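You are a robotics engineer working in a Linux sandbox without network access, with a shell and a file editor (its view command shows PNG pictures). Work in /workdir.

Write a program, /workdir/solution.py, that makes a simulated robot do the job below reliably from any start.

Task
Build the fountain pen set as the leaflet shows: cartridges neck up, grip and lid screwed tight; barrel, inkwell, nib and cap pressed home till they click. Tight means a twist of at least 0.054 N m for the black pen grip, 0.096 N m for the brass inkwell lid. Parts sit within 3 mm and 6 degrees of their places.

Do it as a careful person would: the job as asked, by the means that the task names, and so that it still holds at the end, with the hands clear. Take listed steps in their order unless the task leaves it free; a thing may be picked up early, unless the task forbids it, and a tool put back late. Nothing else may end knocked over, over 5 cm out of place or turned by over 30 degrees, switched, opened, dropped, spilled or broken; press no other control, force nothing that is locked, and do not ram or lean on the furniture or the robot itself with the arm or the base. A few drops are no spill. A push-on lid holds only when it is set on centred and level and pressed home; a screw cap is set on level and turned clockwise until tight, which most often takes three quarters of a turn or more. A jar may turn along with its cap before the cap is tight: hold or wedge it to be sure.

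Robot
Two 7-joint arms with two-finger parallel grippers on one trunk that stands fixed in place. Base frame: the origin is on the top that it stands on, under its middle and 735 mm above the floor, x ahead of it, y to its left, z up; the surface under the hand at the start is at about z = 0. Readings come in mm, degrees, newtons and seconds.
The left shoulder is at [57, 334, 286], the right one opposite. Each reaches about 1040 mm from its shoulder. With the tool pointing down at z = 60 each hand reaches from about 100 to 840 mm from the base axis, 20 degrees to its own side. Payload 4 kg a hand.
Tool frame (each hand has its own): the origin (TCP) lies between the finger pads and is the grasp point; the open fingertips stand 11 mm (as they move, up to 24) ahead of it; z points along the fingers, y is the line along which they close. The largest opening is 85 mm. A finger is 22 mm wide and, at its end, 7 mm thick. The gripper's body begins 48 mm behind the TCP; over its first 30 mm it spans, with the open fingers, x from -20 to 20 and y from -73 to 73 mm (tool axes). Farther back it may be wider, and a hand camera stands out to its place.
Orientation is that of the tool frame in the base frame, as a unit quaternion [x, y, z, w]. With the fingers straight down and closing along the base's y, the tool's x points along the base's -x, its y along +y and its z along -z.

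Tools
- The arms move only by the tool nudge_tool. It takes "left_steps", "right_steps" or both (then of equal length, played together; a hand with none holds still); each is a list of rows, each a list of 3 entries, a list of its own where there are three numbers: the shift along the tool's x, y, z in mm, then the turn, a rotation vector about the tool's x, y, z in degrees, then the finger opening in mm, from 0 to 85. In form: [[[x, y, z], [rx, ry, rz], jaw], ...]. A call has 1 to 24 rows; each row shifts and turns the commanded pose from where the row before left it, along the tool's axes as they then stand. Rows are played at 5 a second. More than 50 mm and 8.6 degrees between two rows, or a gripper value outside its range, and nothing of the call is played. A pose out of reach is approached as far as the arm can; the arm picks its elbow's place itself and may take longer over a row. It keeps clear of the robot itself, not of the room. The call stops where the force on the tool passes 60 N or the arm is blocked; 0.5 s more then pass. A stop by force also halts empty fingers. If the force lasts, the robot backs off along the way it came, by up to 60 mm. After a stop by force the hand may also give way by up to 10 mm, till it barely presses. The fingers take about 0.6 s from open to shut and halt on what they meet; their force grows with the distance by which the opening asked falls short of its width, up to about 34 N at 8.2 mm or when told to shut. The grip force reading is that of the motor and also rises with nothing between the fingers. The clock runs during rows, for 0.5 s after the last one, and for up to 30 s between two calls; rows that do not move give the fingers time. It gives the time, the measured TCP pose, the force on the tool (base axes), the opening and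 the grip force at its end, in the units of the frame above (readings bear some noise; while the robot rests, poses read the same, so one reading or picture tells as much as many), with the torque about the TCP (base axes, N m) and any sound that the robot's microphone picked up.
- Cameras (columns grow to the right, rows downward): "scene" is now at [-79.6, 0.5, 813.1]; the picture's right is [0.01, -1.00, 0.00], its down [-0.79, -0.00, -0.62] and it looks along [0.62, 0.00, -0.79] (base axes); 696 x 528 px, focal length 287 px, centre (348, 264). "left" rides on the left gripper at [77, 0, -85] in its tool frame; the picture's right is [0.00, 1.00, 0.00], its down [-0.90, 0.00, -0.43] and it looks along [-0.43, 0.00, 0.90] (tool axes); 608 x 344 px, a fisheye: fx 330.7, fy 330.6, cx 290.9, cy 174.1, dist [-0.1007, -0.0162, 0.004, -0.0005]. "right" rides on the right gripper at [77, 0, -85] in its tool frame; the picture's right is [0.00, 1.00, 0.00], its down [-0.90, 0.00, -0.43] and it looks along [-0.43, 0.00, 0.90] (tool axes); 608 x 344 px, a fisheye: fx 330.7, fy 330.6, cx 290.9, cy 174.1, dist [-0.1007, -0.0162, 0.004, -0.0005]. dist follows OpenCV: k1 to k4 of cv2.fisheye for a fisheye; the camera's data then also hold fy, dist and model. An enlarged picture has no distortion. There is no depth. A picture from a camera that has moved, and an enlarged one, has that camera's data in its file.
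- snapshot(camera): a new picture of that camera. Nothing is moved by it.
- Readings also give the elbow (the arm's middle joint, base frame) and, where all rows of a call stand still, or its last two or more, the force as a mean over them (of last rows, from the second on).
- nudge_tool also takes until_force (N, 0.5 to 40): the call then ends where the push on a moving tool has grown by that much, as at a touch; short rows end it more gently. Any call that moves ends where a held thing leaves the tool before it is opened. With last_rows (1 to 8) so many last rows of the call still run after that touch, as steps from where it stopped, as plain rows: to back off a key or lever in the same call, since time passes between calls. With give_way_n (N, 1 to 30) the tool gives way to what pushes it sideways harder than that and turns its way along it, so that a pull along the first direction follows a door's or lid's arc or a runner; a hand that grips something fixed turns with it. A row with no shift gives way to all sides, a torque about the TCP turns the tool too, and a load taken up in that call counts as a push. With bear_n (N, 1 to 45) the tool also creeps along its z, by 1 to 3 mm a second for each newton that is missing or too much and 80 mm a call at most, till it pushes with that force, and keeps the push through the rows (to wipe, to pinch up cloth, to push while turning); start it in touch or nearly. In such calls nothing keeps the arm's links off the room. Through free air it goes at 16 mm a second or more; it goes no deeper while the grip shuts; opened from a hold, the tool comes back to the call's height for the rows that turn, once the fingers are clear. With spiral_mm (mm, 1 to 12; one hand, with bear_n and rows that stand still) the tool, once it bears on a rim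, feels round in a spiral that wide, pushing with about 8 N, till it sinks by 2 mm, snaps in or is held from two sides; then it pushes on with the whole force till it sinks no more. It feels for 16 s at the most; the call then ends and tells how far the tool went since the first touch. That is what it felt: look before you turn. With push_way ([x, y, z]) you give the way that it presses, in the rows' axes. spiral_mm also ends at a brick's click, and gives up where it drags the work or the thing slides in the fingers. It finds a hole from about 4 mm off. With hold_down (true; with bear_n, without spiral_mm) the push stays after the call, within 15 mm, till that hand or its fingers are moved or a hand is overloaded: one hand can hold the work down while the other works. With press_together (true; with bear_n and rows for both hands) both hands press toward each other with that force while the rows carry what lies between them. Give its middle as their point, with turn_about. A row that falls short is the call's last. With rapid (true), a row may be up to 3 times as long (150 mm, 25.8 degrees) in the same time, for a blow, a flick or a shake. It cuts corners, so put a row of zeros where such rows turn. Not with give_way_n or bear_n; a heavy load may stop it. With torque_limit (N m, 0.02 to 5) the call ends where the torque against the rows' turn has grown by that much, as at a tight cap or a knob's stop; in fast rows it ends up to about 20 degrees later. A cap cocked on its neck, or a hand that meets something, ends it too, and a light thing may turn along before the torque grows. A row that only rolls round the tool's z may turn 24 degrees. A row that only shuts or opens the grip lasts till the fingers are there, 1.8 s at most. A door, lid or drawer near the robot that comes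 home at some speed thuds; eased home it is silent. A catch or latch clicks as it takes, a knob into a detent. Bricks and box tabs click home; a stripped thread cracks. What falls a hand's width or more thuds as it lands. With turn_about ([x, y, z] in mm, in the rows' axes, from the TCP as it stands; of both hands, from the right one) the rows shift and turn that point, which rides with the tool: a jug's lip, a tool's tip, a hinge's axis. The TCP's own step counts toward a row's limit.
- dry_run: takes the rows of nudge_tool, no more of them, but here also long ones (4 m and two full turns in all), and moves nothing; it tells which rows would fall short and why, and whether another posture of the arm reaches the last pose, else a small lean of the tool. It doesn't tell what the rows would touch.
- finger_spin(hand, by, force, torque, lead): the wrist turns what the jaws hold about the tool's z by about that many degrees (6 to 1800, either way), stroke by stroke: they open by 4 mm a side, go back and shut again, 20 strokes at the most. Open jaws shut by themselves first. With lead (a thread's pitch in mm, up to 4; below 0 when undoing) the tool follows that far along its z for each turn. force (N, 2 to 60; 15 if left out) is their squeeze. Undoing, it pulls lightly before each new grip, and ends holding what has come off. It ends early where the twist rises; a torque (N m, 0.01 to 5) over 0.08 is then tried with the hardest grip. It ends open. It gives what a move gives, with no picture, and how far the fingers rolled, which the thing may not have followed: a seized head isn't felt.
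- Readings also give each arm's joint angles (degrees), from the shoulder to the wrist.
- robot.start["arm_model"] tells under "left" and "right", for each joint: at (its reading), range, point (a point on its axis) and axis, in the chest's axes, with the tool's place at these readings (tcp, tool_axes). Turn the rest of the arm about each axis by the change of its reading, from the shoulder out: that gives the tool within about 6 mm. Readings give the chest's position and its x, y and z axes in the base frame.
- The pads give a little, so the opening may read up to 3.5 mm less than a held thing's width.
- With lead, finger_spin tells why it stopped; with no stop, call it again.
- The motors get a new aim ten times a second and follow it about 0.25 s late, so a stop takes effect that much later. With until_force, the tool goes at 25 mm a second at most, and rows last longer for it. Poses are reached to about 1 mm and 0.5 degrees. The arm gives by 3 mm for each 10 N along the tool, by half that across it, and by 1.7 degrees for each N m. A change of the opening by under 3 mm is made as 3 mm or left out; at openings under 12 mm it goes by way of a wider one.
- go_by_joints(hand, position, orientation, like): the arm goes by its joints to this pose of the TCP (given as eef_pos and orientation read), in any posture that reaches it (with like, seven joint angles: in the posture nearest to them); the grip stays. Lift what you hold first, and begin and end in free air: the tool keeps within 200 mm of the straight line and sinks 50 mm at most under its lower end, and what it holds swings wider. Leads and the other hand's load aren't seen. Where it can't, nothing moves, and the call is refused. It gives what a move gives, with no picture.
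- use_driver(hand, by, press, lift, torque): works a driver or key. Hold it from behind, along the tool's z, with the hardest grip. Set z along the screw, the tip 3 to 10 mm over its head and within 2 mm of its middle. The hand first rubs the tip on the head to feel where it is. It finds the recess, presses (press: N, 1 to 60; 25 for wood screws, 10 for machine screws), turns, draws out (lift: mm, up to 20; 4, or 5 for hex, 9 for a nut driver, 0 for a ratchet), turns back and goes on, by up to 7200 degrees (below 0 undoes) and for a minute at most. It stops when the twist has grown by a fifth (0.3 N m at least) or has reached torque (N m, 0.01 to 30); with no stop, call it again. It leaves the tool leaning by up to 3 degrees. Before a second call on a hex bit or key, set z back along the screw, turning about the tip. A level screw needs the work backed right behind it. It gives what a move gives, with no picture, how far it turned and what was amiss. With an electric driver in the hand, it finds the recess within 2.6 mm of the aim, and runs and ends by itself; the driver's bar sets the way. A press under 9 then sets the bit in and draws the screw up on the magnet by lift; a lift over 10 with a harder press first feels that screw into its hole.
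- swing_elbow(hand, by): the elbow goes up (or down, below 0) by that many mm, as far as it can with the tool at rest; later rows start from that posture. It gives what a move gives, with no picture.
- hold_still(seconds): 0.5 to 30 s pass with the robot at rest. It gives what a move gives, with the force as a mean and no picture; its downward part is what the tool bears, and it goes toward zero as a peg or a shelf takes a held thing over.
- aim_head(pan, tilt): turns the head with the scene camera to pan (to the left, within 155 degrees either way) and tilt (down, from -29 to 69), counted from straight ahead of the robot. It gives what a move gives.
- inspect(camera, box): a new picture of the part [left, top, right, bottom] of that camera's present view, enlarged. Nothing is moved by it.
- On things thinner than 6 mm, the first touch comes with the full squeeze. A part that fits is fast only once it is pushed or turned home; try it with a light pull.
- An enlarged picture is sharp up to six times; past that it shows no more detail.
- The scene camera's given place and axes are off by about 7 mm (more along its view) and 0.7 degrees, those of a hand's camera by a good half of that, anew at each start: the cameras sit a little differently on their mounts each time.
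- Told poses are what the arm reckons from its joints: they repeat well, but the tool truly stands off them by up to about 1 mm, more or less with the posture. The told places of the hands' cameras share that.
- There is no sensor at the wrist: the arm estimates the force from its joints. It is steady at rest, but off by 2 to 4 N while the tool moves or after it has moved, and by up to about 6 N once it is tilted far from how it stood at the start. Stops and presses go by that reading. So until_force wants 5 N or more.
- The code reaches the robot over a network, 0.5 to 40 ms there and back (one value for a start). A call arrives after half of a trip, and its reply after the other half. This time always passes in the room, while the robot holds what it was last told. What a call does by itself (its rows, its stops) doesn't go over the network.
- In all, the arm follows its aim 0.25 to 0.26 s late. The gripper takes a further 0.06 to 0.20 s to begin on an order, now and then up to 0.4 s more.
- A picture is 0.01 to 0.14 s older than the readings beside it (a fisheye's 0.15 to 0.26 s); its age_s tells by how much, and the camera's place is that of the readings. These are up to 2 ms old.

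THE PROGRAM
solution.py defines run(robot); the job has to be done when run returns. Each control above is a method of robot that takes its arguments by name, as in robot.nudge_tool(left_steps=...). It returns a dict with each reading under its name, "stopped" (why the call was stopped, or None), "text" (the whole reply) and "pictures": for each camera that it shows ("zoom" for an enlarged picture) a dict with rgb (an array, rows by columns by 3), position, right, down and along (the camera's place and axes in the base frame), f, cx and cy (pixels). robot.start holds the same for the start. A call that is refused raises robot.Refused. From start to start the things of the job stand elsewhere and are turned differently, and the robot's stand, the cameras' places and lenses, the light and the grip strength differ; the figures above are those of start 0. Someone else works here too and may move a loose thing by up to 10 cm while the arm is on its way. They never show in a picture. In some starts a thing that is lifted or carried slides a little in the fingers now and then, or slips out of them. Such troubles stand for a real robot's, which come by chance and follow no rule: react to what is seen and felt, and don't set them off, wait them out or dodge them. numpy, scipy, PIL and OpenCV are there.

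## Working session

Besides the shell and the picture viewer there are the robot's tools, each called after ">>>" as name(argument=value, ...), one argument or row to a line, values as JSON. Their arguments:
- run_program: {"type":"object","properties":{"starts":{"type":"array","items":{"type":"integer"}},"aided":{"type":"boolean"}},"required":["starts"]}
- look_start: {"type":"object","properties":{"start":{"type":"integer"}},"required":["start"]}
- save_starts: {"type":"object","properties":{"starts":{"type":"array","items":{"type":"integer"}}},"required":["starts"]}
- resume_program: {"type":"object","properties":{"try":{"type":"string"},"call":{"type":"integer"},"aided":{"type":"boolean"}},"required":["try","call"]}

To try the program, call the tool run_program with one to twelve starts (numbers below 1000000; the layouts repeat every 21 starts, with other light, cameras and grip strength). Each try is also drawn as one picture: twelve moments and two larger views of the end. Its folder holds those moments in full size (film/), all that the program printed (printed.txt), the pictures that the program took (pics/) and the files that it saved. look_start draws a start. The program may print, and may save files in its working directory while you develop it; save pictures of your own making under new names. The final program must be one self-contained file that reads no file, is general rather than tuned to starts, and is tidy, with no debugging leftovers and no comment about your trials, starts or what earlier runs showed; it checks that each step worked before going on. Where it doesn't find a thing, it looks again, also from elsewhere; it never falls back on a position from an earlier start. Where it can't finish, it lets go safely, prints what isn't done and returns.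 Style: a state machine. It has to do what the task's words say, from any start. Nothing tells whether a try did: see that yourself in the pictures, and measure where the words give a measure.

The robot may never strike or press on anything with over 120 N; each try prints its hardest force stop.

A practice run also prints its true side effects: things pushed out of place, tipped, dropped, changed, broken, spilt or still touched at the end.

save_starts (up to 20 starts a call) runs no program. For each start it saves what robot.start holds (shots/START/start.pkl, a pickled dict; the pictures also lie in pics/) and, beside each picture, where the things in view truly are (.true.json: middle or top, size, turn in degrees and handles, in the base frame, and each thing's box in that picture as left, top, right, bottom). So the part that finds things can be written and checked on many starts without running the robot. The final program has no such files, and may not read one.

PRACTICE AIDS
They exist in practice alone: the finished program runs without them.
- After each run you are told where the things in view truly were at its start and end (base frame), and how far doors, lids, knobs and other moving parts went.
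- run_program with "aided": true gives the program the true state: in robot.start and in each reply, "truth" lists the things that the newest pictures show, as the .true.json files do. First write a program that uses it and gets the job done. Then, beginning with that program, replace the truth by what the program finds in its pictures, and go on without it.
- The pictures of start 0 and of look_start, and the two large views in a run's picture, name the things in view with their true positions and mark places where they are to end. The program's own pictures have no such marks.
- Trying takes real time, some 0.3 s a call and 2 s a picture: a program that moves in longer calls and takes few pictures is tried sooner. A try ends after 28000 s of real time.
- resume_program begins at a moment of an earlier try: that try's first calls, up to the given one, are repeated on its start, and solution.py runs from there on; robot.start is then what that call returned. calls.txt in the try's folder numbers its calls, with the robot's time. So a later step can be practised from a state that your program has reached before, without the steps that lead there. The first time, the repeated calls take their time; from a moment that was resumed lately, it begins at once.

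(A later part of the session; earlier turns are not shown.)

View /tmp/a.png

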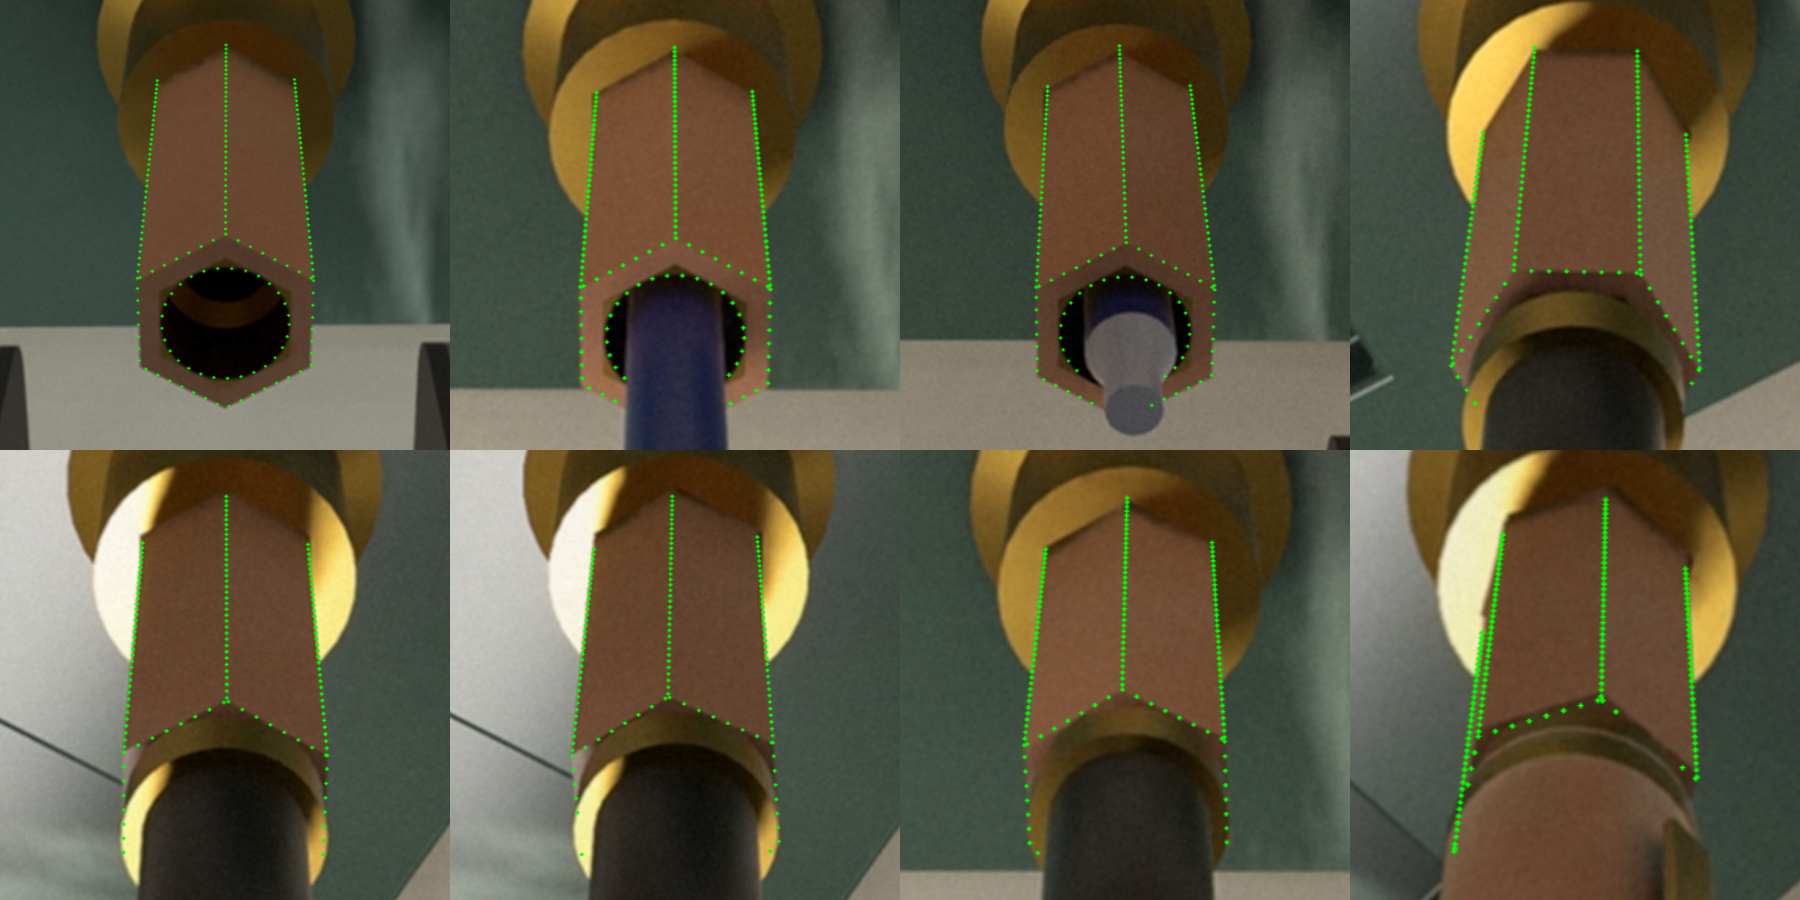

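```bash
cd /workdir && wc -l dev/src/* && cat dev/build.sh dev/ed.py
```

```text
  129 dev/src/1_geometry.py
  207 dev/src/2_shapes.py
  204 dev/src/3_vision.py
  118 dev/src/4_arms.py
  144 dev/src/5_world.py
  284 dev/src/6_eyes.py
  293 dev/src/7_plans.py
  414 dev/src/8_job.py
 1793 total
#!/bin/bash
cat /workdir/dev/src/[0-9]_*.py "$@" > /workdir/solution.py
def ed(f,*pairs):
    import glob
    p=glob.glob('/workdir/dev/src/%s_*.py'%f)[0] if isinstance(f,int) else '/workdir/'+f; s=open(p).read()
    for a,b in zip(pairs[::2],pairs[1::2]):
        if isinstance(a,tuple):
            assert s.count(a[0])==1,(s.count(a[0]),a[0]); i=s.index(a[0]); k=s.index(a[1],i+1) if a[1] else len(s); s=s[:i]+b+s[k:]
        else:
            assert s.count(a)==1,(s.count(a),a); s=s.replace(a,b)
    open(p,'w').write(s)
```

```bash
cd /workdir && cat dev/src/8_*.py
```

```text
# --------------------------------------------------------------------- job

MAX_SETBACKS = 7    # for one step
TOUCH = 7.0         # the force that ends a feeling move
BUMP = 12.0         # the force that ends a move close by things
GIVE = 0.3          # how far the arm gives for each newton
GRIP_TWIST, LID_TWIST = 0.07, 0.25


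class State(enum.Enum):
    ORIENT = enum.auto()
    SURVEY = enum.auto()
    SWEEP = enum.auto()
    PICK = enum.auto()
    SET_DOWN = enum.auto()
    HAND_OVER = enum.auto()
    INSERT = enum.auto()
    PUSH = enum.auto()
    SCREW = enum.auto()
    SQUARE = enum.auto()
    CHECK = enum.auto()
    RECOVER = enum.auto()
    FINISH = enum.auto()
    DONE = enum.auto()


class Job:
    """The state machine: each state has a method of its name that returns the next state."""

    def __init__(self, robot):
        self.link, self.world = Link(robot), World()
        self.arms = [Arm(self.link, "left"), Arm(self.link, "right")]
        self.eyes, self.planner = Eyes(self.link, self.world), Planner(self.world, self.arms)
        self.steps = list(STEPS)
        self.hold = None
        self.oriented = self.fastened = False
        self.turned = 0.0
        self.setbacks = 0

    def run(self):
        state = State.ORIENT
        while state is not State.DONE:
            try:
                state = getattr(self, state.name.lower())()
            except Setback as setback:
                print(f"{state.name}: {setback}")
                self.setbacks += 1
                state = State.RECOVER if self.setbacks <= MAX_SETBACKS else State.FINISH

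    @property
    def step(self):
        return self.steps[0]

    def onward(self):
        """The state that takes the present step on from where it stands."""
        if self.hold and self.hold.aside:
            return State.SET_DOWN
        if self.hold:
            return State.HAND_OVER if self.hold.slant > 45 else State.INSERT
        if self.step.part not in self.world.built:
            return State.PICK
        if not self.fastened:
            return State.SCREW if self.step.fastening == "screw" else State.PUSH
        return State.CHECK

    def missing(self):
        known = [*self.world.loose, *self.world.built, *self.held()]
        return [name for name in ("stand", self.step.part) if name not in known]

    def held(self):
        return [self.hold.name] if self.hold else []

    # States

    def orient(self):
        """Finds the board, and checks the cameras against the fingers and against each other."""
        for arm in self.arms:
            arm.unfold()
        self.eyes.find_board()
        racks, expected, seen = ("pen rack", "cartridge rack"), [], []
        for arm, rack in zip(self.arms, racks):
            expected.append(self.world.fixed[rack][1].origin)
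            heading = bearing(expected[-1] - arm.shoulder)
            self.travel(arm, pointing_down(expected[-1], heading).at_height(215), 85.0)
            seen.append(self.eyes.calibrate(arm, rack))
        turn = wrap(bearing(seen[1] - seen[0]) - bearing(expected[1] - expected[0]))
        board = self.world.board.turned(turn * Z, np.mean(expected, 0))
        self.eyes.move_board(board.shifted(np.mean(seen, 0) - np.mean(expected, 0)))
        self.oriented = True
        return State.SURVEY

    def survey(self):
        """With both hands out of the way, looks over the board from the head."""
        for arm in self.arms:
            self.park(arm)
        self.eyes.survey(self.held())
        return State.SWEEP if self.missing() else self.onward()

    def sweep(self):
        """Looks for what is missing from elsewhere: with the hands' cameras, from beyond the board."""
        for arm in [arm for arm in self.arms if not (self.hold and self.hold.arm is arm)]:
            for along in (300, 0):
                spot = self.world.board.place((-arm.side * along, 0, 0))
                self.travel(arm, pointing_down(spot + 70 * X, 0).at_height(280), 85.0)
                self.eyes.scan(arm, spot, self.missing())
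                if not self.missing():
                    return self.onward()
        raise Setback(f"the {self.missing()[0]} is nowhere in sight")

    def pick(self):
        """Goes over the part, looks at it, grasps it and lifts it."""
        name = self.step.part
        plan = self.planner.pick(self.step)
        for _ in range(3):
            self.travel(plan.arm, plan.hover, plan.opening)
            self.eyes.sight(plan.arm, name)
            plan = self.planner.pick(self.step)
            if near(plan.arm.tool.at_height(0), plan.tool.at_height(0), 5, 8):
                break
        else:
            self.travel(plan.arm, plan.hover, plan.opening)
        arm = plan.arm
        self.descend(plan, plan.tool)
        part = self.world.loose.pop(name)
        self.grasp(plan)
        self.hold = Hold(arm, name, plan.tool.inverse() @ part, plan.aside)
        if arm.shift(20 * Z, pace=5, until_force=25):
            self.expect_held()
            self.hold = None
            raise Setback(f"the {name} is stuck")
        self.go(arm, plan.hover, pace=15)
        return self.onward()

    def set_down(self):
        """Sets the held part down where the board is free."""
        hold, plan = self.hold, self.planner.free_spot(self.hold)
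        self.travel(hold.arm, plan.hover)
        hold.arm.move(plan.tool.shifted(8 * Z), pace=10)
        hold.arm.move(plan.tool.shifted(-1.5 * Z), pace=2, until_force=TOUCH)
        self.expect_held()
        self.hold, self.world.loose[hold.name] = None, plan.tool @ hold.part
        hold.arm.set_jaw(plan.opening)
        hold.arm.shift(plan.rise * Z)
        return State.SURVEY

    def hand_over(self):
        """Holds out a part that was picked up lying, and takes it by its top with the other hand."""
        hold, kind = self.hold, kind_of(self.hold.name)
        giver = hold.arm
        offer, _ = self.planner.passing(hold, self.step)
        self.travel(giver, offer)
        self.eyes.in_hand(self.eyes.from_hand(giver, around(giver.tool.place(15 * Z), kind.shape.span)), hold)
        offer = giver.tool
        for look in range(4):
            _, plan = self.planner.passing(hold, self.step, offer)
            taker, back = plan.arm, -plan.tool.axes[:, 2]
            ready = plan.tool.shifted((kind.shape.length - kind.pinch + HEADROOM) * back)
            if near(taker.tool, ready, 5, 6):
                break
            taker.jaw = plan.opening
            self.go(taker, *([] if look else self.planner.route(taker, ready.shifted(70 * back), None)), ready)
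            self.eyes.offered(taker, hold, offer)
        if taker.move(ready.shifted(-4 * back), plan.tool, pace=5, until_force=BUMP):
            self.planner.failed.append((taker, plan.tool))
            raise Setback(f"the {taker.name} hand met something on its way to the {hold.name}")
        self.expect_held()
        self.grasp(plan)
        giver.set_jaw(giver.width + 16)
        self.hold = Hold(taker, hold.name, plan.tool.inverse() @ offer @ hold.part)
        giver.shift(-60 * offer.axes[:, 2])
        self.park(giver)
        return State.INSERT

    def insert(self):
        """Carries the part over its place, feels it in, presses it as far as the fingers can, and lets go."""
        step, hold = self.step, self.hold
        arm = hold.arm
        plan = feasible(self.planner.seating(step)(arm, hold.part), f"put in the {step.part}")
        turn = (self.world.stand.inverse() @ plan.tool @ hold.part).yaw
        turn -= wrap(turn, kind_of(step.part).symmetry or 15)
        self.travel(arm, plan.hover)
        for _ in range(3):
            tool_at = self.aim(turn)
            idle = arm.upthrust
            if self.feel_in(tool_at):
                break
            self.go(arm, arm.tool.at_height(plan.hover.origin[2]), pace=10)
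        else:
            self.planner.failed.append((arm, plan.tool))
            raise Setback(f"the {step.part} doesn't go in")
        self.fastened, self.turned = False, 0.0
        if step.fastening != "screw":
            self.fastened = self.press(arm, tool_at(step.let_go).origin[2], idle, step.let_go == step.home)
        self.world.built[step.part] = step.seat(step.home if self.fastened else self.foot_height())
        self.hold = None
        self.let_go(plan)
        return self.onward()

    def push(self):
        """Presses the part home: on its top with the shut fingertips, but the nib by its collar."""
        step, kind = self.step, kind_of(self.step.part)
        by_collar = step.part == "nib"
        plans = (self.planner.at_part(step.part, kind.pinch, kind.width) if by_collar
                 else self.planner.at_part(step.part, kind.shape.length, 0.0, gap=0))
        plan = feasible(cheapest(plans), f"press the {step.part} home")
        arm, home = plan.arm, self.approach(plan)
        proud, idle = max(0.0, self.world.built[step.part].origin[2] - step.home), arm.upthrust
        self.descend(plan, home.shifted((proud + 5 * (not by_collar)) * Z))
        if by_collar:
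            self.grasp(plan)
        self.link.sounds.clear()
        arm.move(home, pace=2, until_force=TOUCH)
        self.fastened = self.press(arm, home.origin[2], idle)
        self.world.built[step.part] = step.seat(step.home + (0 if self.fastened else arm.tool.origin[2] - home.origin[2]))
        self.let_go(plan)
        if not self.fastened:
            raise Setback(f"the {step.part} doesn't go home")
        return State.CHECK

    def screw(self):
        """Runs the part down its thread stroke by stroke, then twists it till it has twice proved tight."""
        step = self.step
        plan, half = self.planner.strokes(step)
        arm, home = plan.arm, self.approach(plan)
        whole = 360.0 * step.turns

        def start():
            return home.turned(half * Z).shifted(max(0.0, 1 - self.turned / whole) * (step.let_go - step.home) * Z)

        self.descend(plan, start())
        while self.turned < whole - 60:
            angle = min(2 * half, whole - 55 - self.turned)
            self.grasp(plan, plan.width - 2)
            arm.roll(angle, 15, sink=angle / whole * (step.let_go - step.home))
            self.turned += angle
            arm.set_jaw(plan.opening)
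            self.go(arm, start(), roll_pace=20)
        proofs = 0
        for _ in range(16):
            proofs = proofs + 1 if self.twist(plan, min(40.0, 2 * half)) else 0
            arm.set_jaw(plan.opening)
            if proofs == 2:
                break
            self.go(arm, start(), roll_pace=20)
        self.fastened = proofs == 2
        self.world.built[step.part] = step.seat(step.home)
        self.let_go(plan)
        if not self.fastened:
            raise Setback(f"the {step.part} doesn't get tight")
        return State.SQUARE if step.part == "grip" else State.CHECK

    def square(self):
        """Turns the barrel back to the middle of its play in the socket, which the screwing took up."""
        kind = kind_of("barrel")
        plan = feasible(cheapest(self.planner.at_part("barrel", 57.0, kind.width, kind.headings, (0,))), "square the barrel")
        self.descend(plan, self.approach(plan).turned(-4 * Z))
        self.grasp(plan)
        plan.arm.roll(-7, 2)
        self.let_go(plan)
        return State.CHECK

    def check(self):
        """Sees that the part sits where it should, and goes on to the next step."""
        step = self.step
        plans = self.planner.at_part(step.part, kind_of(step.part).shape.length + HEADROOM, 20.0)
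        self.approach(feasible(cheapest(plans), f"look at the {step.part}"))
        proud = self.world.built[step.part].origin[2] - step.home
        if proud > (1.8 if step.fastening == "screw" else 6.0):
            self.fastened = False
            raise Setback(f"the {step.part} stands {proud:.1f} mm proud")
        self.world.built[step.part] = step.seat(step.home)
        print(f"The {step.part} is in place.")
        self.steps.pop(0)
        self.setbacks = 0
        self.planner.failed.clear()
        return State.SURVEY if self.steps else State.FINISH

    def recover(self):
        """Frees the empty hands from whatever they were at."""
        if not self.oriented:
            return State.ORIENT
        for arm in self.arms:
            if not (self.hold and self.hold.arm is arm) and not near(arm.tool, arm.rest, 10, 10):
                arm.set_jaw(min(85.0, max(arm.jaw, arm.width + 8 * (arm.jaw < arm.width - 1))))
                arm.shift(-45 * arm.tool.axes[:, 2], until_force=25)
                self.park(arm)
        return State.SURVEY

    def finish(self):
        """Sets down what is still held, takes the hands clear and tells what isn't done."""
        for action in [self.set_down] * bool(self.hold) + [functools.partial(self.park, arm) for arm in self.arms]:
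            try:
                action()
            except Setback as setback:
                print(f"FINISH: {setback}")
        print("Not done: " + ", ".join(step.part for step in self.steps) if self.steps else "The pen set is built.")
        return State.DONE

    # Actions

    def go(self, arm, *goals, **options):
        """Moves through free air, and sees that the hand got there and still has what it held."""
        for stretch in (goals, goals[-1:]):
            stopped = arm.move(*stretch, **options)
            self.expect_held()
            if stopped:
                break
            if near(arm.tool, goals[-1], 3, 2):
                return
        self.planner.failed.append((arm, goals[-1]))
        raise Setback(f"the {arm.name} hand didn't get to its goal: {stopped or 'it fell short'}")

    def travel(self, arm, goal, opening=None):
        self.park(self.planner.other(arm))
        arm.jaw = arm.jaw if opening is None else opening
        self.go(arm, *self.planner.route(arm, goal, self.hold))

    def park(self, arm):
        if not near(arm.tool, arm.rest, 10, 10):
            self.go(arm, *self.planner.route(arm, arm.rest, self.hold))

    def descend(self, plan, tool):
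        """Lines the hand up over a pose and lowers it there, with the fingers as the plan has them."""
        arm = plan.arm
        arm.jaw = plan.opening
        stopped = arm.move(tool.at_height(arm.tool.origin[2] - 4), tool, pace=5, until_force=BUMP)
        if stopped and not near(arm.tool, tool, 2.5, 3):
            self.planner.failed.append((arm, plan.tool))
            raise Setback(f"the {arm.name} hand met something on its way down")

    def grasp(self, plan, jaw=0.0):
        if not -3.6 < plan.arm.set_jaw(jaw) - plan.width < 4:
            raise Setback(f"the fingers closed to {plan.arm.width:.0f} mm instead of {plan.width:.0f}")

    def expect_held(self):
        if self.hold and self.hold.arm.width < 3:
            name, self.hold = self.hold.name, None
            raise Setback(f"the {name} slipped out of the fingers")

    def let_go(self, plan):
        plan.arm.set_jaw(plan.opening)
        plan.arm.shift((self.world.top_at(self.step.spot) + HEADROOM + fingertip(0) - plan.arm.tool.origin[2]) * Z)

    def approach(self, plan):
        """Goes over the step's part on the stand and looks; returns the plan's pose, corrected by what is seen."""
        believed = self.world.stand @ self.step.seat(0)
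        self.travel(plan.arm, plan.hover, plan.opening)
        seen = self.eyes.seated(plan.arm, self.step)
        if seen is None:
            del self.world.built[self.step.part]
            raise Setback(f"the {self.step.part} isn't on the stand")
        return upright(seen.origin, self.world.stand.yaw).at_height(believed.origin[2]) @ believed.inverse() @ plan.tool

    def aim(self, turn):
        """Lines the held part up over its place; returns the tool's pose as a function of the part's height."""
        step, hold = self.step, self.hold
        arm, shape = hold.arm, kind_of(step.part).shape

        def tool_at(height):
            return frame @ step.seat(height, turn) @ hold.part.inverse()

        for _ in range(3):
            mouth = self.world.stand.place((*step.spot, step.entered))
            picture = self.eyes.from_hand(arm, np.vstack([around(mouth, 50), (arm.tool @ hold.part).place(shape.corners)]))
            part = self.eyes.in_hand(picture, hold)
            host = self.eyes.host(picture.screened([(shape, part)], mouth, 100), step)
            frame = self.world.stand.shifted((host.place((*step.spot, step.entered))
                                              - self.world.stand.place((*step.spot, step.entered))) * (1, 1, 0))
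            if near(arm.tool, tool_at(step.clear + HEADROOM), 3, 2):
                break
            self.go(arm, tool_at(step.clear + HEADROOM), pace=10)
        return tool_at

    def foot_height(self):
        return self.world.stand.local((self.hold.arm.tool @ self.hold.part).origin)[2]

    def feel_in(self, tool_at):
        """Lowers the held part till it bears; if that is on a rim, feels round for the hole. Tells whether it is in."""
        step, arm = self.step, self.hold.arm
        self.link.sounds.clear()
        arm.move(tool_at(step.clear + 4), pace=6)
        arm.move(tool_at(step.let_go - 1.5), pace=2, until_force=TOUCH)
        self.expect_held()
        if self.foot_height() > step.entered:
            arm.play([arm.row()] * 3, bear_n=10, spiral_mm=3, push_way=(-Z @ arm.tool.axes).tolist())
            self.expect_held()
        return self.foot_height() <= step.entered

    def press(self, arm, goal, idle, to_home=True):
        """Pushes down harder step by step till the part clicks or bottoms, then eases off. Tells whether it is home."""
        clicks = self.step.fastening == "click"
        limit, lowest = 48.0 if clicks else 22.0, goal - (2.5 if to_home else 0.0)
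        for _ in range(25):
            push, height = arm.upthrust - idle, arm.tool.origin[2]
            if clicks and self.link.heard("snap") or push > limit or height < lowest + 0.5:
                break
            arm.shift(-min(3.0, (limit + 4 - push) * GIVE) * Z, pace=1.5)
        if push > 5:
            arm.shift((push - 2) * GIVE * Z)
        bottomed = to_home and push > limit and height < goal + (0.7 if clicks else 3.0)
        return clicks and self.link.heard("snap") or bottomed

    def twist(self, plan, angle):
        """Turns the step's part on by an angle at most; tells whether the twist rose to more than is asked for."""
        if self.step.part == "grip":
            stopped = self.link.call("finger_spin", hand=plan.arm.name, by=angle, force=25, torque=GRIP_TWIST)["stopped"]
        else:
            self.grasp(plan)
            stopped = plan.arm.roll(angle, 3, torque_limit=LID_TWIST)
        return "torque" in (stopped or "")


def run(robot):
    Job(robot).run()
```

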